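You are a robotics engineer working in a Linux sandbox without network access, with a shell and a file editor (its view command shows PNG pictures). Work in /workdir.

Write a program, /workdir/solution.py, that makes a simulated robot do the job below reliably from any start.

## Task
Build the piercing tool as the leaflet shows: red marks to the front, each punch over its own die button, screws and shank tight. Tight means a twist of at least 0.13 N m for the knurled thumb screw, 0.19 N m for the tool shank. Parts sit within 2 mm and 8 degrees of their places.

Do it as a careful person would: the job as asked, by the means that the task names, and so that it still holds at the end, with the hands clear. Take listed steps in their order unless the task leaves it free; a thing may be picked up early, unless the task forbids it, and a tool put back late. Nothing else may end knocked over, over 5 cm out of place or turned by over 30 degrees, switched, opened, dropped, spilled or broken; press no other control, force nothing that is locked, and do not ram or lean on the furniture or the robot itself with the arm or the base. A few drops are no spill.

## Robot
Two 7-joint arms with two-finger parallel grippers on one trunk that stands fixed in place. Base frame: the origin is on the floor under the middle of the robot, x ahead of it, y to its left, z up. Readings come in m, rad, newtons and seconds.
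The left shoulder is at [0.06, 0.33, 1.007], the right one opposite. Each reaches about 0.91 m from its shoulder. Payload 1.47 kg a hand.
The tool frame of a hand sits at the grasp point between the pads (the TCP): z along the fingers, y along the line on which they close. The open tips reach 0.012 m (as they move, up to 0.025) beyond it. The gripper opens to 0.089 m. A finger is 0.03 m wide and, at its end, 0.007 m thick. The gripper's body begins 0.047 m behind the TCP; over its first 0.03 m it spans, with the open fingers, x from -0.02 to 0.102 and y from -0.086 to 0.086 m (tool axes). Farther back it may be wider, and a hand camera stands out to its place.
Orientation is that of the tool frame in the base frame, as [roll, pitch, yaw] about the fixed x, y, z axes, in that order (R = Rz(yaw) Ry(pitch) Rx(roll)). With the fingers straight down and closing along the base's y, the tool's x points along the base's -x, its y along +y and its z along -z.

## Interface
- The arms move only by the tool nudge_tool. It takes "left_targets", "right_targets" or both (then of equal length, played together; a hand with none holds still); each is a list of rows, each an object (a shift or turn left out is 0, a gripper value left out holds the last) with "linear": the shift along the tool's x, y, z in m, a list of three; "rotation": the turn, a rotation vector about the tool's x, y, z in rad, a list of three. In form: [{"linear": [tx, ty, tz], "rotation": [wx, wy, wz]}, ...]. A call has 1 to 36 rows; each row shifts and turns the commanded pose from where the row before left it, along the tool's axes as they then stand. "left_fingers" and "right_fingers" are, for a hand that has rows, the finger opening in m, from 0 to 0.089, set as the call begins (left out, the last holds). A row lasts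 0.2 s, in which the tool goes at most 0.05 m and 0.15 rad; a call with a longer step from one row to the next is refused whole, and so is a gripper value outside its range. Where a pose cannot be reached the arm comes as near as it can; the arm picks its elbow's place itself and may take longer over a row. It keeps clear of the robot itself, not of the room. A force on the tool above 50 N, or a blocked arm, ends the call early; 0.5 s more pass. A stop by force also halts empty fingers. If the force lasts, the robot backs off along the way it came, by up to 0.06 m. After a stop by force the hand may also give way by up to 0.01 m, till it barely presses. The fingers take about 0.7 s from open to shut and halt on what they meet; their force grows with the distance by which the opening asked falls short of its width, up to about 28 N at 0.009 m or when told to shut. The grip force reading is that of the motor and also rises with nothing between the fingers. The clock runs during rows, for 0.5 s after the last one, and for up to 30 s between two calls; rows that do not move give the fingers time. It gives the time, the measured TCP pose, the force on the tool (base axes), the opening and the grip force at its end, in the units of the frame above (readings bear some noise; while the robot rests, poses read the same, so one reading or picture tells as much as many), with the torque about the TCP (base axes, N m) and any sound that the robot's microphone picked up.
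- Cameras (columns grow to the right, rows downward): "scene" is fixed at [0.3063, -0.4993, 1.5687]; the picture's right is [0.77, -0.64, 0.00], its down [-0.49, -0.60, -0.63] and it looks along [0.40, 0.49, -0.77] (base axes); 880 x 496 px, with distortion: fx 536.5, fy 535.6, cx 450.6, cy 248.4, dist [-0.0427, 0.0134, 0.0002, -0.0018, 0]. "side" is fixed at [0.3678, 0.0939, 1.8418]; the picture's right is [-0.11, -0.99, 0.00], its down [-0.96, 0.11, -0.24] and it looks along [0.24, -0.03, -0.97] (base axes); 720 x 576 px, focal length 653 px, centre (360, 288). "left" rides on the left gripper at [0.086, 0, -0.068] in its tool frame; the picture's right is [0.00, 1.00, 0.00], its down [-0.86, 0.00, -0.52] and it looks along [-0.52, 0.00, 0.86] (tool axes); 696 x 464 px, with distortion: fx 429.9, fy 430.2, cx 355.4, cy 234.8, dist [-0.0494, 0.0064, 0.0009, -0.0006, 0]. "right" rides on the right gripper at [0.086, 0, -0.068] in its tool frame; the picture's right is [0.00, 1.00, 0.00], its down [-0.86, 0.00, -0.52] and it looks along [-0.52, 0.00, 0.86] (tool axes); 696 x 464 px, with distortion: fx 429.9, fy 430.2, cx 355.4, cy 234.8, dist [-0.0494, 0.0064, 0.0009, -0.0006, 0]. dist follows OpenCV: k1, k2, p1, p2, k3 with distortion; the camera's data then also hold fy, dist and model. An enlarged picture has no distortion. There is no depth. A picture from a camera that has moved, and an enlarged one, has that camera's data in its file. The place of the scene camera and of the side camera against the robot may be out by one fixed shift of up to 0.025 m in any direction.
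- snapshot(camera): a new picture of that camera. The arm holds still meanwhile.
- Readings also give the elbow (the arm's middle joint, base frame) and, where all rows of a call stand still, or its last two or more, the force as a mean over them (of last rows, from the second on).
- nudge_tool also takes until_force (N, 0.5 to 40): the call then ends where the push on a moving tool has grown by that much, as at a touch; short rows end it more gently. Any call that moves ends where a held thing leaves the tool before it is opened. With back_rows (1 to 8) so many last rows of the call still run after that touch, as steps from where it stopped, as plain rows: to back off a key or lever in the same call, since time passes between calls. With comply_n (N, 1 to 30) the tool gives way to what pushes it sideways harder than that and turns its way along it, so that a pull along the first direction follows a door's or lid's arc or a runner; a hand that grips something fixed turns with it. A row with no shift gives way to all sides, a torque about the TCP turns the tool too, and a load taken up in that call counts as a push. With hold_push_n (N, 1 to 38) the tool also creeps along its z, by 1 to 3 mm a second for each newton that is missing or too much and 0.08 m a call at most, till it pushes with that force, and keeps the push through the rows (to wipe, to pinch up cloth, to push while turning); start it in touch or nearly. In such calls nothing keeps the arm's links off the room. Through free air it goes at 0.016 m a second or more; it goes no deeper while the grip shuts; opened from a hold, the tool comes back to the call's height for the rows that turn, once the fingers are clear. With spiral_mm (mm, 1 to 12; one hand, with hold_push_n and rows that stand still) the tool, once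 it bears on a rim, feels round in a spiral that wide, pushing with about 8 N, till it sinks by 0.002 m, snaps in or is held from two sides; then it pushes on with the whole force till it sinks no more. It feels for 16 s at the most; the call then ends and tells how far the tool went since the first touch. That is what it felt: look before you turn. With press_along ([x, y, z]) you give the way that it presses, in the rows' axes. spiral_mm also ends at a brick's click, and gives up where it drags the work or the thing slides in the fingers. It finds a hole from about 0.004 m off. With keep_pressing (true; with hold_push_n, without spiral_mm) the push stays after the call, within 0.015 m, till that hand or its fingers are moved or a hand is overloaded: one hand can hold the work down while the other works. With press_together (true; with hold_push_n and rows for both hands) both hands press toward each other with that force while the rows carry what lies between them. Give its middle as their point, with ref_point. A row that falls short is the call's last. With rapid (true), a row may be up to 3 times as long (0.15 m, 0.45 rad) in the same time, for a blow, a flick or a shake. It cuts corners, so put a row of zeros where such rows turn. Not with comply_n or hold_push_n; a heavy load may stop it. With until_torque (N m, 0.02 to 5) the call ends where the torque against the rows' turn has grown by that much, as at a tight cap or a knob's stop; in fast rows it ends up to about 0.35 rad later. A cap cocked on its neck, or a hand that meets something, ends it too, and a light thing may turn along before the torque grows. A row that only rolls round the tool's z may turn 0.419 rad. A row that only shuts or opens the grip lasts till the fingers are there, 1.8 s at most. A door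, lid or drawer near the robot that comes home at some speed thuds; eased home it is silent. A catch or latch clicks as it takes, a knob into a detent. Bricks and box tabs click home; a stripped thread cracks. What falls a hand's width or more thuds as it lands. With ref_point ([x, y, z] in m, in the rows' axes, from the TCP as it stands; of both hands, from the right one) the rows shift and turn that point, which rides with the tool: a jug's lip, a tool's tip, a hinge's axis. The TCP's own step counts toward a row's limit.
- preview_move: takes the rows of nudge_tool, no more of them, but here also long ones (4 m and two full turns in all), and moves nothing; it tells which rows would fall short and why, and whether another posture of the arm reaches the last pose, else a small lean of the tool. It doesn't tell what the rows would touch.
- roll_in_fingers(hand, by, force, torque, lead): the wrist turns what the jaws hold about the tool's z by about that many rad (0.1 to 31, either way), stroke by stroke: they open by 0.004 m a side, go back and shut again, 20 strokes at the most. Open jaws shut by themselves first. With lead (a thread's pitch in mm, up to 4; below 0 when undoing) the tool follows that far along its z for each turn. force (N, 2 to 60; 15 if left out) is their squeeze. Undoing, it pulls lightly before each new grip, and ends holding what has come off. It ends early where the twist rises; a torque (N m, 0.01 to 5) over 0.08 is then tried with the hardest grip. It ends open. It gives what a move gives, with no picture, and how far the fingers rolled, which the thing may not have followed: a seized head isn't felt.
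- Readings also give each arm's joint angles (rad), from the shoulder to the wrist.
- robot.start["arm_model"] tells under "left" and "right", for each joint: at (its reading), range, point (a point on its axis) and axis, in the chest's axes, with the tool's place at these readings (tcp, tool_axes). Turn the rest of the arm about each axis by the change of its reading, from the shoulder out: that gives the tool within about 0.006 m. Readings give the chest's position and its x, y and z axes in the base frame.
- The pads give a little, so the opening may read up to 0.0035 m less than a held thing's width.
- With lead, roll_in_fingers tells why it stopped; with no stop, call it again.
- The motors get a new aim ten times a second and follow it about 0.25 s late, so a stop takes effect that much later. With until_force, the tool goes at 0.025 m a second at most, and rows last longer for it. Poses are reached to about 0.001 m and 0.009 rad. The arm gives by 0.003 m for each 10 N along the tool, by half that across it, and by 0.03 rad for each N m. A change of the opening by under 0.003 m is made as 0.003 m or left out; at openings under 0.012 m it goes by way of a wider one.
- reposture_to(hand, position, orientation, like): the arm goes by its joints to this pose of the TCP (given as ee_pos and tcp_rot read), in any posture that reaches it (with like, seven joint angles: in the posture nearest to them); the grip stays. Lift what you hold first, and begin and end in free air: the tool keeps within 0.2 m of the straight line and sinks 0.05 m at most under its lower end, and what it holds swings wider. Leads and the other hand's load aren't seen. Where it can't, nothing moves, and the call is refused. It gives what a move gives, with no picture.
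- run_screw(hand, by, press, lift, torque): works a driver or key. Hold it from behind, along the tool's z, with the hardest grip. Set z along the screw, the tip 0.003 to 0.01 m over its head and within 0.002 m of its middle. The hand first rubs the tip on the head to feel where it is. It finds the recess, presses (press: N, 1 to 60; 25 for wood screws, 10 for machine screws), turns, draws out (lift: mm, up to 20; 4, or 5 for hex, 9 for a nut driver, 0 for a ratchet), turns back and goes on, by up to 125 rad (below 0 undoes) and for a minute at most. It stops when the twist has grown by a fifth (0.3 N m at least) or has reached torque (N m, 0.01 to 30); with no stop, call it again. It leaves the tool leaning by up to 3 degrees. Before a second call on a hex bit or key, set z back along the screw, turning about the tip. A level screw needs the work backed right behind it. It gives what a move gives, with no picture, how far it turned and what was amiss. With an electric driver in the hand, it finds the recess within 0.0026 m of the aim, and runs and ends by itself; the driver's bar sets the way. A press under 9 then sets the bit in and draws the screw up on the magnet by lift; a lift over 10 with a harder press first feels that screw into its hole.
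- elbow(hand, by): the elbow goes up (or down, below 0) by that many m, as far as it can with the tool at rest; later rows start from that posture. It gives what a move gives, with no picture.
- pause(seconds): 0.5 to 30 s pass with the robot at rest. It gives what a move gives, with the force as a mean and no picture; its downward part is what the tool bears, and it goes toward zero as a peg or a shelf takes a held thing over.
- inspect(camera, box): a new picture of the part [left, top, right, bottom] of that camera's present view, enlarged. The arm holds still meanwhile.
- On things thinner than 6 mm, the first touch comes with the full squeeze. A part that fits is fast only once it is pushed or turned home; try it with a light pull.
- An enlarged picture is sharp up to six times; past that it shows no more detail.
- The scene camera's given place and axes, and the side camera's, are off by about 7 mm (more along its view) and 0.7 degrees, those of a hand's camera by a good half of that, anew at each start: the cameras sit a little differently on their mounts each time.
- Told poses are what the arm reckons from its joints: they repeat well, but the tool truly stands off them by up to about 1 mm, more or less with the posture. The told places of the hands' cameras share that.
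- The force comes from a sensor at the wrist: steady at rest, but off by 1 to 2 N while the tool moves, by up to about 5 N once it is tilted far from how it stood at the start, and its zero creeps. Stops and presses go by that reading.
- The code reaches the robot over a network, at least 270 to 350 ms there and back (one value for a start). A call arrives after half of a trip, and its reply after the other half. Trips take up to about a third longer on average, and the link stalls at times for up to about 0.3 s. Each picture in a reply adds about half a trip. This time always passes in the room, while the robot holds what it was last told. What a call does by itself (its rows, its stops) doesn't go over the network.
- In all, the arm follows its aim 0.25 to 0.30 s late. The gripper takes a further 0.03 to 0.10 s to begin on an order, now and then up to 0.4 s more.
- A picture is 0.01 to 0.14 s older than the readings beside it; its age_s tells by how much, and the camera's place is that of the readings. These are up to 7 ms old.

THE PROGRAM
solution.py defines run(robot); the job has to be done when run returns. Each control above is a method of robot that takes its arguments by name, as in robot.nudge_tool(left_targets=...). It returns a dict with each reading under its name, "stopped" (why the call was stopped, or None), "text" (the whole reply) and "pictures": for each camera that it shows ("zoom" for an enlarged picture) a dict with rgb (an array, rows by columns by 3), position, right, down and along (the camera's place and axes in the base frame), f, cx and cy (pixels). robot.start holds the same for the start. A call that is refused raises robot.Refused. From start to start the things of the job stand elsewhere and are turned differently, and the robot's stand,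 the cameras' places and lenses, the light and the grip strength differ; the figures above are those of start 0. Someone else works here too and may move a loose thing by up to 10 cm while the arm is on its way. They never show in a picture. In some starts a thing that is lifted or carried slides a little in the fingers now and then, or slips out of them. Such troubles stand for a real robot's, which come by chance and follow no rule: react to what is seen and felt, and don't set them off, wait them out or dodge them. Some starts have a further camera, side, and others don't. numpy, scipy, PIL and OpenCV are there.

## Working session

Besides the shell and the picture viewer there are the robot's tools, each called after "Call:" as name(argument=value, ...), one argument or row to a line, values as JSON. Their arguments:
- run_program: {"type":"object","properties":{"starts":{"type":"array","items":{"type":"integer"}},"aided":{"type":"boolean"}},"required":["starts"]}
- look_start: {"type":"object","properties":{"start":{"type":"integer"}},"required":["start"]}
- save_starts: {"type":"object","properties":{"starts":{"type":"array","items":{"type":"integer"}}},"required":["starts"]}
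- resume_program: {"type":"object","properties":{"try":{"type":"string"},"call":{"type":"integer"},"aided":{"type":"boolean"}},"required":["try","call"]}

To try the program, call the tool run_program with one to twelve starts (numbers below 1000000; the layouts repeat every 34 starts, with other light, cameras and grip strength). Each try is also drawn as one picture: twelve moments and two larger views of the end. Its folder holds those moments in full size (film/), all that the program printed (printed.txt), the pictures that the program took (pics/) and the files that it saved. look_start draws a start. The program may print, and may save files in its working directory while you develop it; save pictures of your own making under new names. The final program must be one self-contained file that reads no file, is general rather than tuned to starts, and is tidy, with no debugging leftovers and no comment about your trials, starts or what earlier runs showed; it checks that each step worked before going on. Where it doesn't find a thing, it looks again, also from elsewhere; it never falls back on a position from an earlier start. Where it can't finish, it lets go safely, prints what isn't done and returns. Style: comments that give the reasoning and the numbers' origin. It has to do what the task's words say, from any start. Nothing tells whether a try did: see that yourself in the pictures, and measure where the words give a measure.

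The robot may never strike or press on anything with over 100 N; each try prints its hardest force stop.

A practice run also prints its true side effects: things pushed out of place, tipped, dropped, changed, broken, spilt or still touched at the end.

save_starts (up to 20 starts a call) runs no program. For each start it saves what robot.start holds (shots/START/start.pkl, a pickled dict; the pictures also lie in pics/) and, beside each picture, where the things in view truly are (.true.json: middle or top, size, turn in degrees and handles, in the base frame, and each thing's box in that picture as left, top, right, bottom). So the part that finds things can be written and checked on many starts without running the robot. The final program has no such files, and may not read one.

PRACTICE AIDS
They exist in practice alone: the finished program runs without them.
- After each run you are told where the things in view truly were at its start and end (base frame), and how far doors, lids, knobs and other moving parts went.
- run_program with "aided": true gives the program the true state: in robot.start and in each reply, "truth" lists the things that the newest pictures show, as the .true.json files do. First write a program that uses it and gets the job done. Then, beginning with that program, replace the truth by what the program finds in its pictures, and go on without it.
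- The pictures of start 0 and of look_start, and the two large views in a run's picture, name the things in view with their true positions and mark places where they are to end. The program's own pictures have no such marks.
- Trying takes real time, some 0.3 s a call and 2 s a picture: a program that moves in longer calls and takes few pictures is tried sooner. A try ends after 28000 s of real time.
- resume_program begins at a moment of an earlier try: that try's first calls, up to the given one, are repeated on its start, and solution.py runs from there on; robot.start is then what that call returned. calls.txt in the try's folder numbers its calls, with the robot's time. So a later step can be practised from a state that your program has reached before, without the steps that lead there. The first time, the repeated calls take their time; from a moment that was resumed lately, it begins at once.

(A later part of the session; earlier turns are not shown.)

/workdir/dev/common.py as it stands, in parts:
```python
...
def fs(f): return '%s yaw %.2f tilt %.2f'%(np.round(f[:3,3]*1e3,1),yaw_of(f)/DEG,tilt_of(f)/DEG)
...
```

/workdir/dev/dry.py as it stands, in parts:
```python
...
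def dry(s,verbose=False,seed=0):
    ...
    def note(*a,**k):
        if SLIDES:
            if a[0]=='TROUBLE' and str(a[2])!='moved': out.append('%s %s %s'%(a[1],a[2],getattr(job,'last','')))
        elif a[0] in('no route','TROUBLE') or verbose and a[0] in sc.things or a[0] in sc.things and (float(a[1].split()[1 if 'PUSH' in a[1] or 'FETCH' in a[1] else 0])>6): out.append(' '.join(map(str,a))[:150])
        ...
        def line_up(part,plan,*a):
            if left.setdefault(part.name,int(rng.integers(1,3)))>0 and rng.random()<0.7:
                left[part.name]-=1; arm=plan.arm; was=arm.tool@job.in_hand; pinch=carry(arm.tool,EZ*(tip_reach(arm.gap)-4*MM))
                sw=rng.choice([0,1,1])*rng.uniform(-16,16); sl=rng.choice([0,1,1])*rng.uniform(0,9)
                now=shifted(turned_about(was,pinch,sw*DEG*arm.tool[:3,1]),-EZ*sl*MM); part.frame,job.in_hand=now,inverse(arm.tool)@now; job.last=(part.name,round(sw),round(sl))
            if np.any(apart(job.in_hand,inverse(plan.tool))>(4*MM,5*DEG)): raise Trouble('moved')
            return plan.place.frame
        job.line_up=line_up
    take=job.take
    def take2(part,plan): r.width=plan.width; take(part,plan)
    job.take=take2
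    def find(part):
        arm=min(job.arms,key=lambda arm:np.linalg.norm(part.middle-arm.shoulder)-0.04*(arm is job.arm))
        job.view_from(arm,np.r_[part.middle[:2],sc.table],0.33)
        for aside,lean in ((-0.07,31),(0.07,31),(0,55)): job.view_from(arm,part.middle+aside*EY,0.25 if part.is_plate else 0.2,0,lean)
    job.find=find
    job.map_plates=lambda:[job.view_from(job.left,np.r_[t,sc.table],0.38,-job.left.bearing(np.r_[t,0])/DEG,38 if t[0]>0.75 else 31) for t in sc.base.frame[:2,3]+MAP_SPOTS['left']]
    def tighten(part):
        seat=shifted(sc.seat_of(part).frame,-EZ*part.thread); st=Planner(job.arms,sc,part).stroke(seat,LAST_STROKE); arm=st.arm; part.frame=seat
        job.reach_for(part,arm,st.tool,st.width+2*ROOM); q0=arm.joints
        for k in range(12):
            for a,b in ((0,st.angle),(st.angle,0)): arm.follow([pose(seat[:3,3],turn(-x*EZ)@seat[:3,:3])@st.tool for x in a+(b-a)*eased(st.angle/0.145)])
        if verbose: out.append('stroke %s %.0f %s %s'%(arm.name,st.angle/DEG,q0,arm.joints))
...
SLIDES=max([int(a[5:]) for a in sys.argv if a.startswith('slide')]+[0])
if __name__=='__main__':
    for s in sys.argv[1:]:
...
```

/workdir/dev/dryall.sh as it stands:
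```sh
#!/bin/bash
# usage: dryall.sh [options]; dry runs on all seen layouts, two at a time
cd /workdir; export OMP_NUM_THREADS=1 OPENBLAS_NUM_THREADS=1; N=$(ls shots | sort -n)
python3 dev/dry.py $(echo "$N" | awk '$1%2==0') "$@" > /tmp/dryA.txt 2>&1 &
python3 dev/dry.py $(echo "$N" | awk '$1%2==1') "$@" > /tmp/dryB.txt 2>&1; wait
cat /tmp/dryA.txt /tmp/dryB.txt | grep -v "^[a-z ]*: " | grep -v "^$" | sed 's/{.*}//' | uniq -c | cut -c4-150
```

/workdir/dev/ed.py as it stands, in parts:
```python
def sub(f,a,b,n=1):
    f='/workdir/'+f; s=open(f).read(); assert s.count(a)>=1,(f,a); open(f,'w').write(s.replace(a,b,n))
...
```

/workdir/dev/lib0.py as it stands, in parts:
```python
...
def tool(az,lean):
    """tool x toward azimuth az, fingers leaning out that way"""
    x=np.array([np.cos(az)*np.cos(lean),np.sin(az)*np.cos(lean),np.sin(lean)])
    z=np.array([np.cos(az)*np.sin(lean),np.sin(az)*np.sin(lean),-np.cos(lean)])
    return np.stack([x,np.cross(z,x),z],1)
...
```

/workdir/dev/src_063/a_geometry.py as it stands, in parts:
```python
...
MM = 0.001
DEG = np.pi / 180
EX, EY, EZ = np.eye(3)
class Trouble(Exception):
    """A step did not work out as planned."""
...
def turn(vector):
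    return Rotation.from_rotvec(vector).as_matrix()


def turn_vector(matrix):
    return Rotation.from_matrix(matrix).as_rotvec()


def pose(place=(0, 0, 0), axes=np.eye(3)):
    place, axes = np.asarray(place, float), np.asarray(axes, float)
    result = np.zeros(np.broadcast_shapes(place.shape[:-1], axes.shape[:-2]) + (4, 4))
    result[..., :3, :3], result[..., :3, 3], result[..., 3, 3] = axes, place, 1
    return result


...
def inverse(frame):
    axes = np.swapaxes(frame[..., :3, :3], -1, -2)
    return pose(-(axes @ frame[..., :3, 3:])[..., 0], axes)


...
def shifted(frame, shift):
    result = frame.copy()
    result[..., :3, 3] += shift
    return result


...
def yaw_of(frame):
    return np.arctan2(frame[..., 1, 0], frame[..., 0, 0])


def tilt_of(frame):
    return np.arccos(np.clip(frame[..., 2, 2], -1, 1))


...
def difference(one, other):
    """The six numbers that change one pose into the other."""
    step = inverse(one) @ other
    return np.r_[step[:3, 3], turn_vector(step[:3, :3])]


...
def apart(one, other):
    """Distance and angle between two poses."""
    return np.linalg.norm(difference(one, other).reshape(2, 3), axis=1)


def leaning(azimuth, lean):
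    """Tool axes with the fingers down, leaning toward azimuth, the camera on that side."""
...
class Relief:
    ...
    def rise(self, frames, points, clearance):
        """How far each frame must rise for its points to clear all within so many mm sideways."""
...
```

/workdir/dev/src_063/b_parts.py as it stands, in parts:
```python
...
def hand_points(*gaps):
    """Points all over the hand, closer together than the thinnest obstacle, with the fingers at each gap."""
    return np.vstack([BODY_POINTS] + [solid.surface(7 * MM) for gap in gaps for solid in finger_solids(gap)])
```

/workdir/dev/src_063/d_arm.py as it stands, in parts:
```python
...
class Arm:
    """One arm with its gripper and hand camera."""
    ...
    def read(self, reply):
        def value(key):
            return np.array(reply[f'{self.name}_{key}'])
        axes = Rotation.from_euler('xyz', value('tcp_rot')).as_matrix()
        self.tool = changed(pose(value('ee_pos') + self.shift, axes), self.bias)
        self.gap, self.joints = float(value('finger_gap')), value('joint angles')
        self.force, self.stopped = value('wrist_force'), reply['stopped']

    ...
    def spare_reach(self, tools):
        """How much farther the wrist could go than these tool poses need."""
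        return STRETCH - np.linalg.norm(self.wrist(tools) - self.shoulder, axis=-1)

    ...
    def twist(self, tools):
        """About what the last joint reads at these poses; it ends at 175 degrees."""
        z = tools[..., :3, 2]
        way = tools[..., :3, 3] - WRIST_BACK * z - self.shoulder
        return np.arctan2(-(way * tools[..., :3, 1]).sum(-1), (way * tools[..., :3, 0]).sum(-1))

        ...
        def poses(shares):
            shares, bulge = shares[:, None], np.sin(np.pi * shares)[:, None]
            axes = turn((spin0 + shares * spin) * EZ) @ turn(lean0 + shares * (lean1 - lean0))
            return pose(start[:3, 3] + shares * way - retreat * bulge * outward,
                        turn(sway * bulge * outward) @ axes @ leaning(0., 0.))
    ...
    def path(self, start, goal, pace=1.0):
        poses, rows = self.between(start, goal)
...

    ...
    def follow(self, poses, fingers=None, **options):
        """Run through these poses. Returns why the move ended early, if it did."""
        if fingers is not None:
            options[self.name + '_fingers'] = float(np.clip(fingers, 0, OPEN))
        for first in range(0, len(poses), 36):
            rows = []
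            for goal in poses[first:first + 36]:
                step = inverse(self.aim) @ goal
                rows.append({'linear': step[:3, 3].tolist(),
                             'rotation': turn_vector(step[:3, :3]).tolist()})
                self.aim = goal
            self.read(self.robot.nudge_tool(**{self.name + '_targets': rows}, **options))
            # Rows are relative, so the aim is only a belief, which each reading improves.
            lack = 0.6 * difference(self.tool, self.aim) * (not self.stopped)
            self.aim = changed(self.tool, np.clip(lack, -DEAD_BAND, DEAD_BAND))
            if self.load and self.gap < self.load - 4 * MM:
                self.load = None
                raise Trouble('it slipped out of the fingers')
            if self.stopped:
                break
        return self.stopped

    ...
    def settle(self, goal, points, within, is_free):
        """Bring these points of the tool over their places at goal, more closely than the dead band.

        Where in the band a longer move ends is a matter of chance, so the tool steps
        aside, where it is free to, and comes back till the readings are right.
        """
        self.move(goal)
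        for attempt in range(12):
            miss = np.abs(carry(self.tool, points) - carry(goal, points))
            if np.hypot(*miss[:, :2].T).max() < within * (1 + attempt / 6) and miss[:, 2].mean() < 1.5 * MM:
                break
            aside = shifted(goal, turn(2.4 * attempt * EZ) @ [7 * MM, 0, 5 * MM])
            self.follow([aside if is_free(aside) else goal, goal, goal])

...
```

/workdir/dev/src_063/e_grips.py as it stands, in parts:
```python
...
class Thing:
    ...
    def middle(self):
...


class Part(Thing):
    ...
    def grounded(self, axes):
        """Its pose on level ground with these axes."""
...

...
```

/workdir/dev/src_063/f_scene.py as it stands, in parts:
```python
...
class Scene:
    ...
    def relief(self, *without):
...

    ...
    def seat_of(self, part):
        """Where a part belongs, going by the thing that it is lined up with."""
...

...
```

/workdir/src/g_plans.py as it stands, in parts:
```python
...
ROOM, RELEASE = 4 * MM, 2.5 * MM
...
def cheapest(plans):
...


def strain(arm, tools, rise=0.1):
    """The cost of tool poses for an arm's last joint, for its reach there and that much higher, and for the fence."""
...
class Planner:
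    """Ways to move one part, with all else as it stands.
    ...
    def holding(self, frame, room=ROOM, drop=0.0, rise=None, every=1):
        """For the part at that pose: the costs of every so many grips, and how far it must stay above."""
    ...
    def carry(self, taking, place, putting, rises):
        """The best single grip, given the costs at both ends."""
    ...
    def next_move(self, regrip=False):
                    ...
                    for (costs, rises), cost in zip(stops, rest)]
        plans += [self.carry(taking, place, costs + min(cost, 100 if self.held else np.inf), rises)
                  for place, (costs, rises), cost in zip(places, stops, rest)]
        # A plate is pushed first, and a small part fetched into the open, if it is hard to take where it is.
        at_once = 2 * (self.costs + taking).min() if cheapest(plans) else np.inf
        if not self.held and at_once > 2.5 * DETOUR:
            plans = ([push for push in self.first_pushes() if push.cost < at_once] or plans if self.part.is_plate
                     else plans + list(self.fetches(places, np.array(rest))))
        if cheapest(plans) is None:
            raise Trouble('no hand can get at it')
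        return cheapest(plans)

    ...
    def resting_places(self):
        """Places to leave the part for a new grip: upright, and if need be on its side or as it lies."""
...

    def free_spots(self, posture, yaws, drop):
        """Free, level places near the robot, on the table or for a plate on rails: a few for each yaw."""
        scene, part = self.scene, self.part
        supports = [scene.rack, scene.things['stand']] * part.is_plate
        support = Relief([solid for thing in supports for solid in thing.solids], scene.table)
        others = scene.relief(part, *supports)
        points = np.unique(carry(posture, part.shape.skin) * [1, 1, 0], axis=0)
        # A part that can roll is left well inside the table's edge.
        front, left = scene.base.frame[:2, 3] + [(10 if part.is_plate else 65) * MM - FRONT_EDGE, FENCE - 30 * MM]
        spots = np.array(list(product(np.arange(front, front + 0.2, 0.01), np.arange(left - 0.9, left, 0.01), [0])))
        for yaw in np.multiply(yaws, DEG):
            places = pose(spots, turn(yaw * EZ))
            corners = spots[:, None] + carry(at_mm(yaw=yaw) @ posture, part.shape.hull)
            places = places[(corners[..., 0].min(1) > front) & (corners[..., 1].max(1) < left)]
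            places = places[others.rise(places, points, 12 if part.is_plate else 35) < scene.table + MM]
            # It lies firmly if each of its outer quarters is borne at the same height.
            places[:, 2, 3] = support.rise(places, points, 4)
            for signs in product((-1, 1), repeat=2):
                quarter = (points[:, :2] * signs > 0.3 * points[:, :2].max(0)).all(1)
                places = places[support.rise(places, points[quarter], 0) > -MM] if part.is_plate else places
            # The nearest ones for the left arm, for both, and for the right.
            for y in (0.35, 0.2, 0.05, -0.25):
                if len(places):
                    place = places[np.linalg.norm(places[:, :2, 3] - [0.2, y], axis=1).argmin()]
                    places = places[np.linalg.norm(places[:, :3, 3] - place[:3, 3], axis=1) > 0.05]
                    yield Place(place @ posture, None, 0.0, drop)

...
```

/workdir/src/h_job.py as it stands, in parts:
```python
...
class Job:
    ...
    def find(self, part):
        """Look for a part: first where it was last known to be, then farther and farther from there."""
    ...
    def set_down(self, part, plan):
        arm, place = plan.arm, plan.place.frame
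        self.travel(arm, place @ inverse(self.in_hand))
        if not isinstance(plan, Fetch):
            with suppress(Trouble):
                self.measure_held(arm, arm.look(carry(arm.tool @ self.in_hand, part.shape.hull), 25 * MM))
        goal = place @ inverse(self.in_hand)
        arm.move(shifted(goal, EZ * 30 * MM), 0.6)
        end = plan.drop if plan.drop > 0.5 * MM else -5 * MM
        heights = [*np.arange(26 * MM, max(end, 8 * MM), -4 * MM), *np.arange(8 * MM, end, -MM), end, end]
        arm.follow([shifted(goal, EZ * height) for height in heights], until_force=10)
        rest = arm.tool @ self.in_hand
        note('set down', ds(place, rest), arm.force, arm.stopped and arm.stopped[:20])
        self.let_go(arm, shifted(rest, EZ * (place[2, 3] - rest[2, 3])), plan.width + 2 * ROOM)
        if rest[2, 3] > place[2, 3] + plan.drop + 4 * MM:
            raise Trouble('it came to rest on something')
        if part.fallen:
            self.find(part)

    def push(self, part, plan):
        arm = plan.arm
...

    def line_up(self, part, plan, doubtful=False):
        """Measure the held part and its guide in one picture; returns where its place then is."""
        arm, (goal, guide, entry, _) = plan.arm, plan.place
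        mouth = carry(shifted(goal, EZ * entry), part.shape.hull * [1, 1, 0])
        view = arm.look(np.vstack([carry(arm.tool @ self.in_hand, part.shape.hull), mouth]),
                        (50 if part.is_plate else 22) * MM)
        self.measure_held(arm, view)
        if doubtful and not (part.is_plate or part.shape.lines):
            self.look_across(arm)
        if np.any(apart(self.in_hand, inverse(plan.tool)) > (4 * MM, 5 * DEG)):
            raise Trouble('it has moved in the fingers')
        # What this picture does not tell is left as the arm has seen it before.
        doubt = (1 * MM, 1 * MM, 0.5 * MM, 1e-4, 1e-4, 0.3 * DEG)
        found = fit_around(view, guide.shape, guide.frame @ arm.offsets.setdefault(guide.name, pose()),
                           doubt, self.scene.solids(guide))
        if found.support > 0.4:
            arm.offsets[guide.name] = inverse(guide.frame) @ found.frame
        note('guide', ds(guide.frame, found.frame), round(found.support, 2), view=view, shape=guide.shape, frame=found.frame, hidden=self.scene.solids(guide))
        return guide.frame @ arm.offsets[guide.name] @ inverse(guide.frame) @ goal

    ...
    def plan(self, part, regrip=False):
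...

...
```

```bash
cd /workdir && cat src/f_scene.py; cat dev/m89.py; cat dev/ed.py; cat dev/common.py
```

```text
# ---------------------------------------------------------------- the scene
# Where a part is to be put: as in Part, and with no guide for a bare spot.
Place = namedtuple('Place', 'frame guide entry drop')
Match = namedtuple('Match', 'score frame')
# A plate may lean on a rail with a long side or with one end; its top is about 10 mm over its origin.
LEANS = [turned_about(pose(), EZ * 10 * MM, lean * DEG) for lean in (0 * EX, 22 * EX, -22 * EX, 11 * EY, -11 * EY)]
# The table's front edge is this far before the base's middle.
FRONT_EDGE = 0.225
# What lies against a wall may seem to be in it, by less than one of these shifts.
NUDGES = pose(3 * MM * np.array([EX, -EX, EY, -EY]))
# The doubt about what stands flat on the table.
ON_TABLE = (0.01, 0.01, 1e-5, 1e-5, 1e-5, 0.1)


class Scene:
    """What is known of the table and of the things on it."""

    def __init__(self):
        self.parts = leaflet_steps()
        fixtures = [Thing(*named) for named in (('base', BASE), ('tray', TRAY), ('stand', STAND), ('leaflet', LEAFLET))]
        # The rack lies loose on the table; its seat is where it is first found.
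        self.rack = Part('rack', RACK, rail_grips(), (), None, 0, 0)
        self.things = {thing.name: thing for thing in fixtures + [self.rack] + self.parts}
        self.base = self.things['base']
        # Till the base has told the table's height, the usual one of a bench serves.
        self.table = 0.74

    def solids(self, *without):
        return [solid for thing in self.things.values() if thing not in without for solid in thing.solids]

    def screens(self, *without):
        """What blocks the view: the solids, a little lower, so that parts flush with them still show."""
        return [Solid(solid.frame, solid.half - EZ * 1.5 * MM, solid.round) for solid in self.solids(*without)]

    def relief(self, *without):
        return Relief(self.solids(*without), self.table)

    def skyline(self, *without):
        """The relief to travel over, as if the tallest loose thing could be anywhere."""
        # That is a spring on the tray; before the survey, reckon with the pillars' height.
        known = self.things['tray'].frame is not None
        floor = TRAY_HEIGHT + 56 if known else BASE_HEIGHT + PILLAR_HEIGHT
        return Relief(self.solids(*without), self.table + floor * MM)

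    def is_on_table(self, point):
        """Whether a point is over the table and before the leaflet."""
        ahead, left = point[:2] - self.base.frame[:2, 3]
        leaflet = self.things['leaflet']
        return ahead > -FRONT_EDGE and left < FENCE and all(
            solid.distance(point) > 15 * MM for solid in leaflet.solids)

    def seat_of(self, part):
        """Where a part belongs, going by the thing that it is lined up with."""
        guide = self.things[part.guide]
        frame = guide.frame @ (part.seat if guide is self.base else inverse(guide.seat) @ part.seat)
        return Place(frame, guide, part.entry, part.drop)

    def tray_place(self, part):
        tray, place = self.things['tray'], TRAY_PLACES[part.name]
        return Place(tray.frame @ at_mm(*place), tray, -place[2] * MM, -place[2] * MM / 2)

    def places(self, part):
        """Its seat, and its place on the tray if it has one."""
        on_tray = not part.is_plate and self.things['tray'].frame is not None
        return [self.seat_of(part)] + ([self.tray_place(part)] if on_tray else [])

    def is_seated(self, part):
        """Whether a part's frame is at its seat, or down the thread from there, as nearly as pictures can tell."""
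        step = difference(self.seat_of(part).frame, part.frame)
        return (np.hypot(*step[:2]) < 3 * MM and -part.thread - 3 * MM < step[2] < 3 * MM
                and tilt_of(part.frame) < 4 * DEG and abs(wrap(step[5], 2 * np.pi / part.turns)) < 15 * DEG)

    def settled(self, part, frame):
        """A small part's pose, with what a picture tells poorly taken from the hole or the ground that bears it."""
        for place in self.places(part):
            x, y, z = carry(inverse(place.frame), carry(frame, part.shape.middle)) - part.shape.middle
            if np.hypot(x, y) < 3 * MM and z < place.entry - 3 * MM and tilt_of(frame) < 8 * DEG:
                return place.frame @ pose([x, y, max(z, -part.thread)])
        # Of two ends that are alike, the one toward the robot serves as the top.
        if part.reversible and frame[0, 2] > 0 and tilt_of(frame) > 30 * DEG:
            frame = turned_about(frame, carry(frame, part.shape.middle), np.pi * frame[:3, 1])
        rise = self.relief(part).rise(NUDGES @ frame, part.shape.skin, 0).min()
        return shifted(frame, EZ * rise * (abs(rise) < 2.5 * MM))

    def candidates(self, views, plans, shape, doubt, hidden_by=(), guesses=(), starts=(pose(),)):
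        """Poses of a shape that the pictures bear out, the best first, each with its likeness."""
        yaws = np.arange(-180, 0 if shape.mark is None else 180, 4)
        guesses = [*guesses] + [frame for plan in plans for frame in matches([plan], shape, yaws, 3)]
        frames = [fit(views, shape, frame @ start, SEARCH, doubt, hidden_by).frame
                  for frame, start in product(guesses, starts)]
        return sorted((Match(likeness(views, shape, frame, hidden_by), frame) for frame in frames),
                      key=lambda match: -match.score)

    def find_base(self, views):
        for lift in (0, -0.03, 0.03):
            plan = Plan(views, self.table + BASE_HEIGHT * MM + lift)
            score, frame = self.candidates(views, [plan], BASE, LEVEL)[0]
            if score > 0.5:
                self.base.frame = frame
                return True
        return False

    def find_plates(self, views):
        """Give each loose plate the place that suits it best, and no place to two things."""
        plates = [part for part in self.parts if part.is_plate and not part.seated]
        # Their tops are about 13 mm above the table, or 27 mm on the rails.
        plans = [Plan(views, self.table + height * MM) for height in (13, 27)]
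        found = [(score, frame, plate) for plate in plates for score, frame in
                 self.candidates(views, plans, plate.shape, (0.01,) * 3 + (0.3, 0.15, 0.1), starts=LEANS)]
        for score, frame, plate in sorted(found, key=lambda match: -match[0]):
            others = [part.frame for part in self.parts if part.frame is not None and part not in plates]
            if plate in plates and score > 0.35 and all(apart(frame, other)[0] > 30 * MM for other in others):
                plate.frame = frame
                plates.remove(plate)

    def find_rack(self, views):
        """Plates may hide most of the rack; at first, the packing plate waits on its front end."""
        guess, packing = self.rack.frame, self.things['packing plate'].frame
        if guess is None and packing is not None:
            guess = on_floor(packing, self.table) @ at_mm(y=128)
        plates = [solid for part in self.parts for solid in part.solids]
        self.rack.frame = self.candidates(views, [Plan(views, self.table + 6 * MM)], RACK, ON_TABLE, plates,
                                          [guess] * (guess is not None), [at_mm(x) for x in (0, -5, 5)])[0].frame

    def find_tray(self, views):
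        """Find the tray, and with it the small parts that still wait on it."""
        tray = self.things['tray']
        plan = Plan(views, self.table + TRAY_HEIGHT * MM)
        score, frame = self.candidates(views, [plan], TRAY, ON_TABLE)[0]
        if score < 0.5:
            return

        def springs_show(way):
            tops = carry(way, np.array([np.add(place, (10, 0, 54)) * MM for name, place in TRAY_PLACES.items()
                                        if 'spring' in name]))
            return sum((hues(view.colours(tops))[:, WARM] * view.sees(tops)).sum() for view in views)
        # Its outline is the same both ways round; the yellow springs tell the rear.
        tray.frame = max((frame, frame @ at_mm(yaw=np.pi)),
                         key=springs_show if tray.frame is None else lambda way: -apart(way, tray.frame)[1])
        for part in self.parts:
            if part.on_tray:
                part.frame = self.tray_place(part).frame

    def find_fixtures(self, views):
        """Find the things that the hands only have to keep clear of."""
        backing = self.things['backing plate']
        if backing.frame is not None:
            under = on_floor(backing.frame, self.table)
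            self.things['stand'].frame = fit(views, STAND, under, SEARCH, np.divide(ON_TABLE, 3), backing.solids).frame
        feet = matches([Plan(views, self.table + 6 * MM)], LEAFLET, np.arange(-130, -50, 1.5), 5)
        self.things['leaflet'].frame = next((foot for foot in feet if foot[0, 3] > self.base.frame[0, 3]), None)

    def expected(self, part):
        """Poses that a part may well have: where it was, in its seat or stuck on the way in, or on the tray."""
        frames = [shifted(place.frame, EZ * height) for place in self.places(part)
                  for height in np.arange(-part.thread, place.entry + MM, 5 * MM)]
        return frames + [part.frame] * (part.frame is not None)

    def rate(self, views, part, guesses, blurs, leaning_=False):
        """Fit a part from each guess. Returns scores and poses, the best first.

        What floats, or is sunk in other things, scores less, unless the part is expected there.
        So does what is partly out of the pictures, or where the part was felt for in vain.
        """
        relief, hidden, expected = self.relief(part), self.screens(part), np.array(self.expected(part))
        doubt = (8 * MM,) * 3 + (0.2,) * 3 if part.is_plate or leaning_ else (5 * MM, 5 * MM, 1.5 * MM, 0.05, 0.05, 0.2)
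        rated = []
        for guess in guesses:
            frame = fit(views, part.shape, guess, blurs, spread_about(guess, part.shape.middle, doubt), hidden).frame
            rises = relief.rise(NUDGES @ frame, part.shape.skin, 0)
            amiss = abs(rises).min()
            if leaning_:
                # It may be in a hole, which the relief does not have; with more freedom, more is asked of it.
                amiss = max(-rises.max(), 0) + 4.5 * MM
            elif tilt_of(frame) < 15 * DEG and np.linalg.norm(expected[:, :3, 3] - frame[:3, 3], axis=1).min() < 4 * MM:
                amiss = 0
            score = likeness(views, part.shape, frame, hidden, lenience=0.5 if part.is_plate else 0.15)
            score *= min(1, 0.15 + np.mean([view.sees(carry(frame, part.shape.face)) for view in views]))
            ghosts = sum(np.linalg.norm(carry(frame, part.shape.middle) - spot) < 10 * MM for spot in part.ghosts)
            rated.append(Match(score - np.clip(50 * amiss - 0.15, 0, 0.35) - 0.12 * ghosts, frame))
        return sorted(rated, key=lambda match: -match.score)

    def suspects(self, view, part):
        """Where one wide picture suggests that a moved or fallen part may be, the likeliest first."""
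        guesses, relief = [], self.relief(part)
        if part.is_plate:
            # On the table, on rails, on the base or across the pins.
            for height in (13, 27, 40, 60):
                found = matches([Plan([view], self.table + height * MM)], part.shape, np.arange(0, 360, 4), 3)
                guesses += [frame @ lean for frame, lean in product(found, LEANS)]
        else:
            for tilt in (part.lies, 0 if part.stands else 180):
                # Its plainest outline is that of its body or head: the sides if it lies, else the top.
                posture, lying = part.posture(tilt), tilt == part.lies
                heights = carry(posture, part.shape.solids[0].surface(np.inf))[:, 2]
                level = heights.mean() if lying else heights.max()
                guesses += matches([Plan([view], level, relief, self.solids(part))], part.shape,
                                   np.arange(0, 360, 7.5 if lying else 90), 40, shifted(posture, -EZ * level))
        guesses = [frame for frame in guesses if self.is_on_table(carry(frame, part.shape.middle))]
        spots = []
        for score, frame in self.rate([view], part, guesses + self.expected(part), SEARCH):
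            middle = carry(frame, part.shape.middle)
            if score > 0.25 and all(np.linalg.norm(middle - spot) > 25 * MM for spot in spots):
                spots.append(middle)
                yield frame

    def identify(self, views, part, suspect):
        """The score and the pose of a part at or near a suspect in close views, however it lies or stands."""
        middle = carry(suspect, part.shape.middle)
        guesses = [suspect] + [frame for frame in self.expected(part) if apart(frame, suspect)[0] < 20 * MM]
        if part.is_plate:
            guesses += [suspect @ lean for lean in LEANS[1:]]
        else:
            ground = carry(suspect, part.shape.skin)[:, 2].min()
            plans = [Plan([view], ground + 8 * MM, None, self.screens(part), middle[:2]) for view in views]
            for tilt, roll in part.rests:
                yaws = np.arange(0, 360, 6) if tilt % 180 else np.arange(0, 360 / part.turns, 12)
                guesses += matches(plans, part.shape, yaws, 3, shifted(part.posture(tilt, roll), -EZ * 8 * MM))
        return self.rate(views, part, guesses, SEARCH[2:] if part.is_plate else REFINE)[0]

    def identify_leaning(self, views, part, suspect):
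        """The same for a small part that leans on something or is jammed in a hole; this takes several views."""
        middle, guesses = carry(suspect, part.shape.middle), []
        for lift in (-8 * MM, 0, 8 * MM):
            plans = [Plan([view], middle[2] + lift, None, self.screens(part), middle[:2]) for view in views]
            for tilt in (15, 35, 55, 73, 107, 125, 145, 165)[:4 if part.reversible else 8]:
                posture = pose(axes=turn(tilt * DEG * EY)) @ pose(-part.shape.middle)
                guesses += matches(plans, part.shape, np.arange(0, 360, 10), 2, posture)
        guesses = [frame @ at_mm(yaw=roll * DEG) for _, frame in self.rate(views, part, guesses, SEARCH[4:], True)[:3]
                   for roll in np.arange(0, 360 / part.turns, 30)]
        return self.rate(views, part, guesses, REFINE, True)[0]
import sys; sys.argv=['x']
exec(open('/workdir/dev/dry.py').read().split("FIND='find'")[0])
s=20
r=Fake(pickle.load(open(f'/workdir/shots/{s}/start.pkl','rb'))); job=Job(r); r.bind(job); sc=job.scene; true_scene(sc,s)
for a in job.arms: a.fence=sc.base.frame[1,3]+FENCE
arm=job.left; part=sc.things['packing plate']
for p in sc.parts[:2]: p.frame=sc.seat_of(p).frame
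P=json.load(open('runs/063_start20/pics/139_left.json')); tool=arm.told_camera(P)@inverse(arm.told_mount)
g=pose(np.array([-15.7,0.3,19.6])*MM,leaning(np.pi,-10*DEG)); fr=tool@inverse(g); print(fr)
fr=changed(fr,np.r_[0.4*MM,0,-6.4*MM,0,5.3*DEG,0]); part.frame=fr; g=inverse(fr)@tool; print('lean',np.arcsin(g[2,0])/DEG,g[:3,3]*1e3)
arm.load=0.056; held=Grip(g,0.056,np.zeros(ROUND))
pl=Planner(job.arms,sc,part,held)
places=list(pl.resting_places()); print(len(places))
for pc in places:
    t=pc.frame@g; c,ri=pl.holding(pc.frame,ROOM,pc.drop)
    print(np.round(pc.frame[:3,3]*1e3),round(yaw_of(pc.frame)/DEG),'strain %.1f'%strain(arm,t),'rise',[round(float(pl.relief.rise(t,hand_points(0.056,0.064),k))*1e3,1) for k in (1,4)],c[1,0,-1])
def sub(f,a,b,n=1):
    f='/workdir/'+f; s=open(f).read(); assert s.count(a)>=1,(f,a); open(f,'w').write(s.replace(a,b,n))
def between(f,a,b,new):
    f='/workdir/'+f; s=open(f).read(); i=s.index(a); j=s.index(b,i); open(f,'w').write(s[:i]+new+s[j:])
import sys,glob,pickle,json,os,time
src=''.join(open(f).read() for f in sorted(glob.glob('/workdir/src/[a-z]_*.py')))
exec(compile(src,'solution_src','exec'))
sys.path.insert(0,'/workdir/dev')
from mont import mont
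np.set_printoptions(precision=3,suppress=True,linewidth=160)
def campose(p):
    u,_,vt=np.linalg.svd(np.stack([p['right'],p['down'],p['along']],1)); return pose(p['position'],u@vt)
def draw(view,items,scale=1):
    im=view.rgb[...,::-1].astype(np.uint8).copy()
    if scale!=1: im=cv2.resize(im,None,fx=scale,fy=scale,interpolation=cv2.INTER_CUBIC)
    for it in items:
        shape,frame=it[:2]; hid=it[2] if len(it)>2 else ()
        pts,ac,f,w,_=measure_edges(view,shape,frame,0.4*MM,list(hid)+(view.fingers if shape is not PADS else []))
        if len(pts)==0: continue
        for p,ww in zip(view.project(pts),w):
            q=((p+0.5)*scale-0.5)*16
            cv2.circle(im,(int(q[0]),int(q[1])),14,(0,int(255*min(1,ww*2)),int(255*max(0,1-ww*2))),-1,cv2.LINE_AA,4)
    return im
def loadpics(run):
    out=[]
    for f in sorted(glob.glob(run+'/pics/*.png')):
        p=json.load(open(f[:-4]+'.json')); p['rgb']=cv2.imread(f)[...,::-1].copy(); p['file']=os.path.basename(f); out.append(p)
    return out
def asview(d):
    v=View.__new__(View); v.__dict__.update(d); return v
def rectify(v,frame,xr,yr,ppm=4,grid=10,gamma=1):
    xs=np.arange(xr[0],xr[1],1/ppm); ys=np.arange(yr[1],yr[0],-1/ppm)
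    X,Y=np.meshgrid(xs,ys); P=carry(frame,np.stack([X,Y,0*X],-1)*MM)
    im=(255*(sample(v.rgb,v.project(P))/255)**gamma)[...,::-1].astype(np.uint8).copy(); o=im.copy()
    for x in range(int(np.ceil(xr[0]/grid))*grid,int(xr[1]),grid):
        u=int((x-xr[0])*ppm); cv2.line(o,(u,0),(u,9999),(0,255,255) if x else (0,0,255),1)
    for y in range(int(np.ceil(yr[0]/grid))*grid,int(yr[1]),grid):
        u=int((yr[1]-y)*ppm); cv2.line(o,(0,u),(9999,u),(0,255,255) if y else (0,0,255),1)
    im=cv2.addWeighted(im,0.78,o,0.22,0)
    for x in range(int(np.ceil(xr[0]/grid/2))*grid*2,int(xr[1]),2*grid): cv2.putText(im,str(x),(int((x-xr[0])*ppm),12),0,0.4,(0,0,255),1)
    for y in range(int(np.ceil(yr[0]/grid/2))*grid*2,int(yr[1]),2*grid): cv2.putText(im,str(y),(0,int((yr[1]-y)*ppm)),0,0.4,(0,0,255),1)
    return im
def loadlog(run):
    log,truth=pickle.load(open(run+'/log.pkl','rb')); out=[]; mounts={}
    for name,tag,d in log:
        v=asview(d); v.rgb=v.rgb.astype(np.float32); v.tone=np.log(cv2.GaussianBlur(v.rgb,(0,0),0.8)+25); v.fingers=[q.moved(v.tool) for q in finger_solids(v.gap)]
        v.told=v.mount.copy(); v.mount=mounts.setdefault(name,v.mount.copy()); v.arm=name; v.tag=tag; out.append(v)
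    return out,truth
def fs(f): return '%s yaw %.2f tilt %.2f'%(np.round(f[:3,3]*1e3,1),yaw_of(f)/DEG,tilt_of(f)/DEG)
def ds(a,b):
    d=inverse(a)@b; return '%s %s'%(np.round(d[:3,3]*1e3,2),np.round(turn_vector(d[:3,:3])/DEG,2))
def load_job(run,n):
    g=dict(globals()); import io,builtins,base64,zlib
    h=open('/workdir/dev/h.py').read().replace("open('trace.txt','w')","sys.stdout").replace("open('log.txt','w')","sys.stdout")
    exec(compile(h,'h','exec'),globals())
    globals()['STATE']=base64.b64encode(zlib.compress(open(f'{run}/state_{n:04d}.pkl','rb').read()))
    class R: start={}; Refused=Exception
    return make_job(R())
def loadviews(run):
    """Views of a harness run by call number, with .things (frames known at that time)."""
    vs=pickle.load(open(run+'/views.pkl','rb')); files=sorted(glob.glob(run+'/pics/*.png'),key=lambda f:int(os.path.basename(f).split('_')[0]))
    files=[f for f in files if not os.path.basename(f).startswith('000')][-len(vs):]
    class L(dict):
        def __getitem__(s,n):
            d,f=dict.__getitem__(s,n); p=json.load(open(f[:-4]+'.json')); p['rgb']=cv2.imread(f)[...,::-1].copy()
            v=View(p,d['tool'],d['mount'],d['gap']); v.things=d['things']; v.arm=d['arm']; assert abs(v.focal[0]-d['focal'][0])<1,(f,n); return v
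    return L({d['n']:(d,f) for d,f in zip(vs,files)})
def survey_views(run):
    """(first views, {arm: (wide, close)}) of a survey, with trimmed tool poses and the told mounts."""
    V=loadviews(run); ns=sorted(V); vs=[V[n] for n in ns]; raw=[dict.__getitem__(V,n)[0] for n in ns]
    st=pickle.load(open(sorted(glob.glob(run+'/state_*.pkl'))[0],'rb')); arms={a['name']:a for a in st['arms']}
    first=[v for v in vs if v.things['base'] is None]; out={}; k=len(first)
    for name,nw in (('right',len(MAP_SPOTS['right'])),('left',len(MAP_SPOTS['left']))):
        mine=vs[k:k+nw+4]; mount=mine[0].mount.copy()
        for v,d in zip(mine,raw[k:]):
            v.tool=v.tool@d['told']@inverse(arms[name]['told_mount']); v.mount=mount
        out[name]=(mine[:nw],mine[nw:]); k+=nw+4
    return first,out
```

```bash
cd /workdir && cat > dev/m90.py <<'EOF'
import sys; sys.argv=['x','slide1']
exec(open('/workdir/dev/dry.py').read().split("if __name__")[0])
orig=Planner.next_move
class Stop(BaseException): pass
def nm(self,regrip=False):
    try: return orig(self,regrip)
    except Trouble:
        if not self.held: raise
        g=self.held.tool; k=[bool(a.load) for a in self.arms].index(True); arm=self.arms[k]
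        print(self.part.name,arm.name,'lean',np.arcsin(g[2,0])/DEG,g[:3,3]*1e3,'tilt',tilt_of(self.part.frame)/DEG,'regrip',regrip)
        for pc in [self.scene.seat_of(self.part)]+list(self.resting_places())[:8]:
            t=pc.frame@self.tools[:,-1]; c,ri=self.holding(pc.frame,ROOM,pc.drop)
            print(np.round(pc.frame[:3,3]*1e3),round(tilt_of(pc.frame)/DEG),'strain',np.round(strain(arm,t).min(),1),'rise',np.round(self.relief.rise(t,hand_points(self.held.width,self.held.width+0.008),1).min()*1e3,1),c[k,:,-1].min())
        raise Stop
Planner.next_move=nm
for s in (4,8,2,14):
    try: dry(s)
    except Stop: pass
EOF
OMP_NUM_THREADS=1 timeout 500 python3 dev/m90.py 2>&1 | grep -v "^[a-z ]*: " | cut -c1-160
```

```text
right dowel pin left lean 9.589597047414024 [-1.53 -4.2  56.31] tilt 10.410402952585978 regrip False
[730.  81. 749.] 0 strain 0.0 rise -16.8 inf
[691. -98. 745.] 0 strain inf rise -10.8 inf
[557. 450. 743.] 90 strain inf rise 95.7 inf
[557. 500. 743.] 90 strain inf rise 81.9 inf
[ 557. -250.  743.] 90 strain inf rise 81.9 inf
[ 597. -280.  743.] 90 strain inf rise 81.9 inf
[560. 448. 743.] 90 strain inf rise 81.9 inf
[560. 498. 743.] 90 strain inf rise 81.9 inf
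[ 560. -272.  743.] 90 strain inf rise 120.2 inf
oblong punch right lean 67.39100905296212 [14.7  -5.35 66.68] tilt 7.459836000817677 regrip True
[711. 110. 785.] 0 strain inf rise 9.0 inf
[ 665. -227.  745.] 0 strain inf rise -24.4 inf
[555. 310. 743.] 85 strain inf rise 3.2 inf
[555. 240. 743.] 85 strain inf rise 5.5 inf
[555. -40. 743.] 85 strain 0.0 rise 3.2 1.4772205214549508
[605. -50. 743.] 85 strain 1.1 rise 3.2 inf
[558. 287. 743.] 85 strain inf rise 3.2 inf
[558. 237. 743.] 85 strain inf rise 3.2 inf
[558. -63. 743.] 85 strain 4.3 rise 8.0 inf
right dowel pin left lean 32.419611142921916 [-4.42 -7.65 64.2 ] tilt 15.819698935001183 regrip True
[730. -19. 749.] 0 strain 0.0 rise -22.7 0.5093951699123657
[ 715. -200.  745.] 0 strain 8.8 rise -16.7 inf
[557. 440. 743.] 90 strain inf rise 55.8 inf
[557.   0. 743.] 90 strain inf rise 67.5 inf
[557. -50. 743.] 90 strain inf rise 82.3 inf
[ 557. -350.  743.] 90 strain inf rise 51.6 inf
[560. 428. 743.] 90 strain inf rise 38.7 inf
[560. -22. 743.] 90 strain inf rise 76.2 inf
[630. 188. 743.] 90 strain inf rise 44.5 inf
round punch left lean 13.69038114889169 [ 1.41 -0.   82.8 ] tilt 12.346728539429977 regrip True
[711.  73. 785.] 0 strain 0.0 rise -10.6 0.02820107315170062
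[ 622. -218.  745.] 0 strain inf rise -36.6 inf
[555. 280. 743.] 85 strain inf rise 59.9 inf
[595. 250. 743.] 85 strain inf rise 58.9 inf
[555. -20. 743.] 85 strain inf rise 130.6 inf
[ 555. -140.  743.] 85 strain inf rise 88.8 inf
[558. 257. 743.] 85 strain inf rise 64.0 inf
[608. 237. 743.] 85 strain inf rise 58.9 inf
[558. -23. 743.] 85 strain inf rise 140.1 inf
```

```bash
cd /workdir && cat > /tmp/ed1.py <<'EOF'
exec(open('/workdir/dev/ed.py').read())
sub('src/d_arm.py','''            rows = []
            for goal in poses[first:first + 36]:
                step = inverse(self.aim) @ goal
                rows.append({'linear': step[:3, 3].tolist(),
                             'rotation': turn_vector(step[:3, :3]).tolist()})
                self.aim = goal
''','''            goals = np.array([self.aim, *poses[first:first + 36]])
            rows = [{'linear': step[:3, 3].tolist(), 'rotation': turn_vector(step[:3, :3]).tolist()}
                    for step in inverse(goals[:-1]) @ goals[1:]]
''')
sub('src/d_arm.py','difference(self.tool, self.aim) * (not self.stopped)','difference(self.tool, goals[-1]) * (not self.stopped)')
sub('src/d_arm.py','''            self.follow([aside if is_free(aside) else goal, goal, goal])''','''            self.follow(self.path(self.aim, aside if is_free(aside) else goal) + [goal, goal])''')
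sub('src/g_plans.py','''        if cheapest(plans) is None:
            raise Trouble('no hand can get at it')
''','''        if self.held and cheapest(plans) is None:
            plans = list(self.last_resorts(taking))
        if cheapest(plans) is None:
            raise Trouble('no hand can get at it')
''')
sub('src/g_plans.py','''    def free_spots(self, posture, yaws, drop):''','''    def last_resorts(self, taking):
        """Ways to set a held part on the table aslant, so that it topples: the lower its middle, the better."""
        for lean in (-30, 0, 25, 50):
            posture = self.part.grounded(leaning(0., lean * DEG) @ self.held.tool[:3, :3].T)
            for place in self.free_spots(posture, range(0, 360, 30), 20 * MM):
                costs, rises = self.holding(place.frame, ROOM, place.drop)
                yield self.carry(taking, place, costs + carry(posture, self.part.shape.middle)[2] / (3 * MM), rises)

    def free_spots(self, posture, yaws, drop):''')
sub('src/h_job.py','''        if part.fallen:
            self.find(part)

    def push''','''        if part.fallen or tilt_of(place) > DEG:
            self.find(part)

    def push''')
sub('dev/dry.py','''    def find(part):
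''','''    def find(part):
        if SLIDES and 1*DEG<tilt_of(part.frame)<179*DEG and abs(tilt_of(part.frame)-part.lies*DEG)>DEG and part.frame[2,3]<sc.table+0.06 and getattr(job,'toppling',0):
            up=part.frame[:3,2]; head=np.arctan2(up[1],up[0]); out.append('toppled %s from %.0f'%(part.name,tilt_of(part.frame)/DEG))
            part.frame=pose([*part.middle[:2],sc.table],turn(EZ*(yaw_of(part.frame) if part.is_plate else head)))@(pose() if part.is_plate else part.posture(part.lies,90))
        part.fallen|=tilt_of(part.frame)>30*DEG; job.toppling=0
''')
sub('dev/dry.py','''    job.take=take2
''','''    job.take=take2
    set_down=job.set_down
    def set_down2(part,plan): job.toppling=1; set_down(part,plan); job.toppling=0
    job.set_down=set_down2
''')
EOF
python3 /tmp/ed1.py && sed -n 1,120p src/a_geometry.py | grep -nE "^def |^class " ; export OMP_NUM_THREADS=1; (timeout 500 python3 dev/dry.py 4 8 2 slide1 > /tmp/a.txt 2>&1 & timeout 500 python3 dev/dry.py 11 14 slide1 > /tmp/b.txt 2>&1; wait); cat /tmp/a.txt /tmp/b.txt | grep -v "^[a-z ]*: " | sed 's/{.*}//' | cut -c1-170
```

```text
30:class Trouble(Exception):
37:def turn(vector):
41:def turn_vector(matrix):
45:def pose(place=(0, 0, 0), axes=np.eye(3)):
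52:def at_mm(x=0, y=0, z=0, yaw=0):
56:def inverse(frame):
61:def carry(frame, points):
66:def shifted(frame, shift):
72:def turned_about(frame, point, vector):
77:def unit(vectors):
81:def wrap(angle, period=2 * np.pi):
85:def yaw_of(frame):
89:def tilt_of(frame):
93:def on_floor(frame, height):
98:def changed(frame, change):
103:def difference(one, other):
109:def spread_in(frame, doubt):
117:def spread_about(frame, point, doubt):
4 done t 1379  ymax [-0.16 -0.23] [] cpu 28
    toppled right dowel pin from 40
8 done t 1556  ymax [-0.2 -0.2] [] cpu 41
    toppled oblong punch from 67
2 done t 1249  ymax [-0.12 -0.13] [] cpu 28
    toppled right dowel pin from 62
Traceback (most recent call last):
  File "/workdir/dev/dry.py", line 129, in <module>
    if s.isdigit(): dry(int(s),'v' in sys.argv)
                    ~~~^^^^^^^^^^^^^^^^^^^^^^^^
  File "/workdir/dev/dry.py", line 121, in dry
    if not job.fit_part(part): break
           ~~~~~~~~~~~~^^^^^^
  File "solution_src", line 2455, in fit_part
  File "solution_src", line 2409, in advance
  File "solution_src", line 2246, in insert
  File "solution_src", line 2231, in hover
  File "solution_src", line 1046, in settle
  File "h", line 82, in follow
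    now=shifted(turned_about(was,pinch,sw*DEG*arm.tool[:3,1]),-EZ*sl*MM); part.frame,job.in_hand=now,inverse(arm.tool)@now; job.last=(part.name,round(sw),round(sl))
    ^^^^^^^^^^^^^^^^^^^^^^^^^^
  File "solution_src", line 1016, in follow
  File "/workdir/dev/dry.py", line 48, in nudge_tool
    assert np.linalg.norm(r['linear'])<=0.05 and np.linalg.norm(r['rotation'])<=0.15,r
           ^^^^^^^^^^^^^^^^^^^^^^^^^^^^^^^^^^^^^^^^^^^^^^^^^^^^^^^^^^^^^^^^^^^^^^^^^
AssertionError: 
```

```bash
cd /workdir && cat src/[a-z]_*.py | sed -n '1046p'; tail -3 /tmp/b.txt | cut -c1-400; cat > dev/m91.py <<'EOF'
import sys; sys.argv=['x','slide1']
exec(open('/workdir/dev/dry.py').read().split("if __name__")[0])
orig=Arm.settle
def st(self,goal,*a):
    try: return orig(self,goal,*a)
    except AssertionError as e:
        print(e); print(self.name,fs(goal),fs(self.aim),fs(self.tool),self.joints,self.twist(goal)/DEG,self.robot.job.last,self.robot.bad[-5:], self.robot.job.held.name); raise SystemExit
Arm.settle=st
dry(11)
EOF
OMP_NUM_THREADS=1 timeout 500 python3 dev/m91.py 2>&1 | grep -v "^[a-z ]*: " | cut -c1-600
```

```text
            self.follow(self.path(self.aim, aside if is_free(aside) else goal) + [goal, goal])
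    assert np.linalg.norm(r['linear'])<=0.05 and np.linalg.norm(r['rotation'])<=0.15,r
           ^^^^^^^^^^^^^^^^^^^^^^^^^^^^^^^^^^^^^^^^^^^^^^^^^^^^^^^^^^^^^^^^^^^^^^^^^
AssertionError: {'linear': [-0.29590750758046336, 0.28270198706207883, -0.33485288444289196], 'rotation': [2.458374258436996, -0.28526423789751826, 0.3814867845922633]}
{'linear': [-0.29590750758046336, 0.28270198706207883, -0.33485288444289196], 'rotation': [2.458374258436996, -0.28526423789751826, 0.3814867845922633]}
right [708.7  28.8 904.3] yaw 30.00 tilt 175.23 [ 553.3 -615.5  864. ] yaw -15.87 tilt 61.03 [ 553.5 -616.5  863.6] yaw -15.76 tilt 60.93 [ 3.05 -2.02 -1.07 -0.05 -1.01 -1.66  3.05] -1.0588402184991592 ('tool shank', 5, 0) [(518, 'right', np.float64(0.1067)), (519, 'right', np.float64(0.0967)), (520, 'right', np.float64(0.4398)), (521, 'right', np.float64(2.3665)), (522, 'right', np.float64(2.0326))] tool shank
```

```bash
cd /workdir && cat > /tmp/ed1.py <<'EOF'
exec(open('/workdir/dev/ed.py').read())
sub('src/h_job.py','''        if np.any(apart(self.in_hand, inverse(plan.tool)) > (4 * MM, 5 * DEG)):
            raise Trouble('it has moved in the fingers')
''','''        self.check_grip(plan)
''')
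sub('src/h_job.py','''    def line_up(self, part, plan, doubtful=False):''','''    def check_grip(self, plan):
        """A plan holds while the part is about where it was taken, and the arm still reaches its place."""
        above = shifted(plan.place.frame, EZ * (plan.place.entry + 10 * MM)) @ inverse(self.in_hand)
        if np.any(apart(self.in_hand, inverse(plan.tool)) > (4 * MM, 5 * DEG)) or plan.arm.spare_reach(above) < 0:
            raise Trouble('it has moved in the fingers')

    def line_up(self, part, plan, doubtful=False):''')
sub('dev/dry.py',"""            if np.any(apart(job.in_hand,inverse(plan.tool))>(4*MM,5*DEG)): raise Trouble('moved')
""","""            job.check_grip(plan)
""")
sub('dev/dry.py',"str(a[2])!='moved'","'moved' not in str(a[2])")
EOF
python3 /tmp/ed1.py; timeout 575 dev/dryall.sh slide1
```

```text
   1 0 done t 1266  ymax [-0.12 -0.15] [] cpu 32
   1 2 done t 1249  ymax [-0.12 -0.13] [] cpu 34
   1     toppled right dowel pin from 62
   1 4 done t 1379  ymax [-0.16 -0.23] [] cpu 32
   1     toppled right dowel pin from 40
   1 6 done t 1154  ymax [-0.11 -0.17] [] cpu 23
   1 8 done t 1556  ymax [-0.2 -0.2] [] cpu 46
   1     toppled oblong punch from 67
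   1 10 done t 1301  ymax [-0.19 -0.14] [] cpu 31
   1 12 done t 1191  ymax [-0.11 -0.13] [] cpu 27
   1 14 done t 1290  ymax [-0.11 -0.14] [] cpu 32
   1     toppled round punch from 44
   1 16 done t 1144  ymax [-0.14 -0.16] [] cpu 19
   1 18 done t 1451  ymax [-0.11 -0.12] [] cpu 31
   1 20 done t 1219  ymax [-0.11 -0.13] [] cpu 22
   1 1 done t 1392  ymax [-0.12 -0.16] [] cpu 36
   1 3 done t 1249  ymax [-0.12 -0.12] [] cpu 28
   1 5 done t 1327  ymax [-0.13 -0.15] [] cpu 36
   1 7 done t 1215  ymax [-0.12 -0.18] [] cpu 26
   1 9 done t 1231  ymax [-0.12 -0.14] [] cpu 31
   1 11 done t 1374  ymax [-0.12 -0.15] [] cpu 41
   1 13 done t 1244  ymax [-0.19 -0.2 ] [] cpu 24
   1 15 done t 1163  ymax [-0.15 -0.16] [] cpu 22
   1 17 done t 1226  ymax [-0.12 -0.17] [] cpu 21
   1 19 done t 1355  ymax [-0.11 -0.12] [] cpu 30
   1 21 done t 1285  ymax [-0.13 -0.13] [] cpu 26
```

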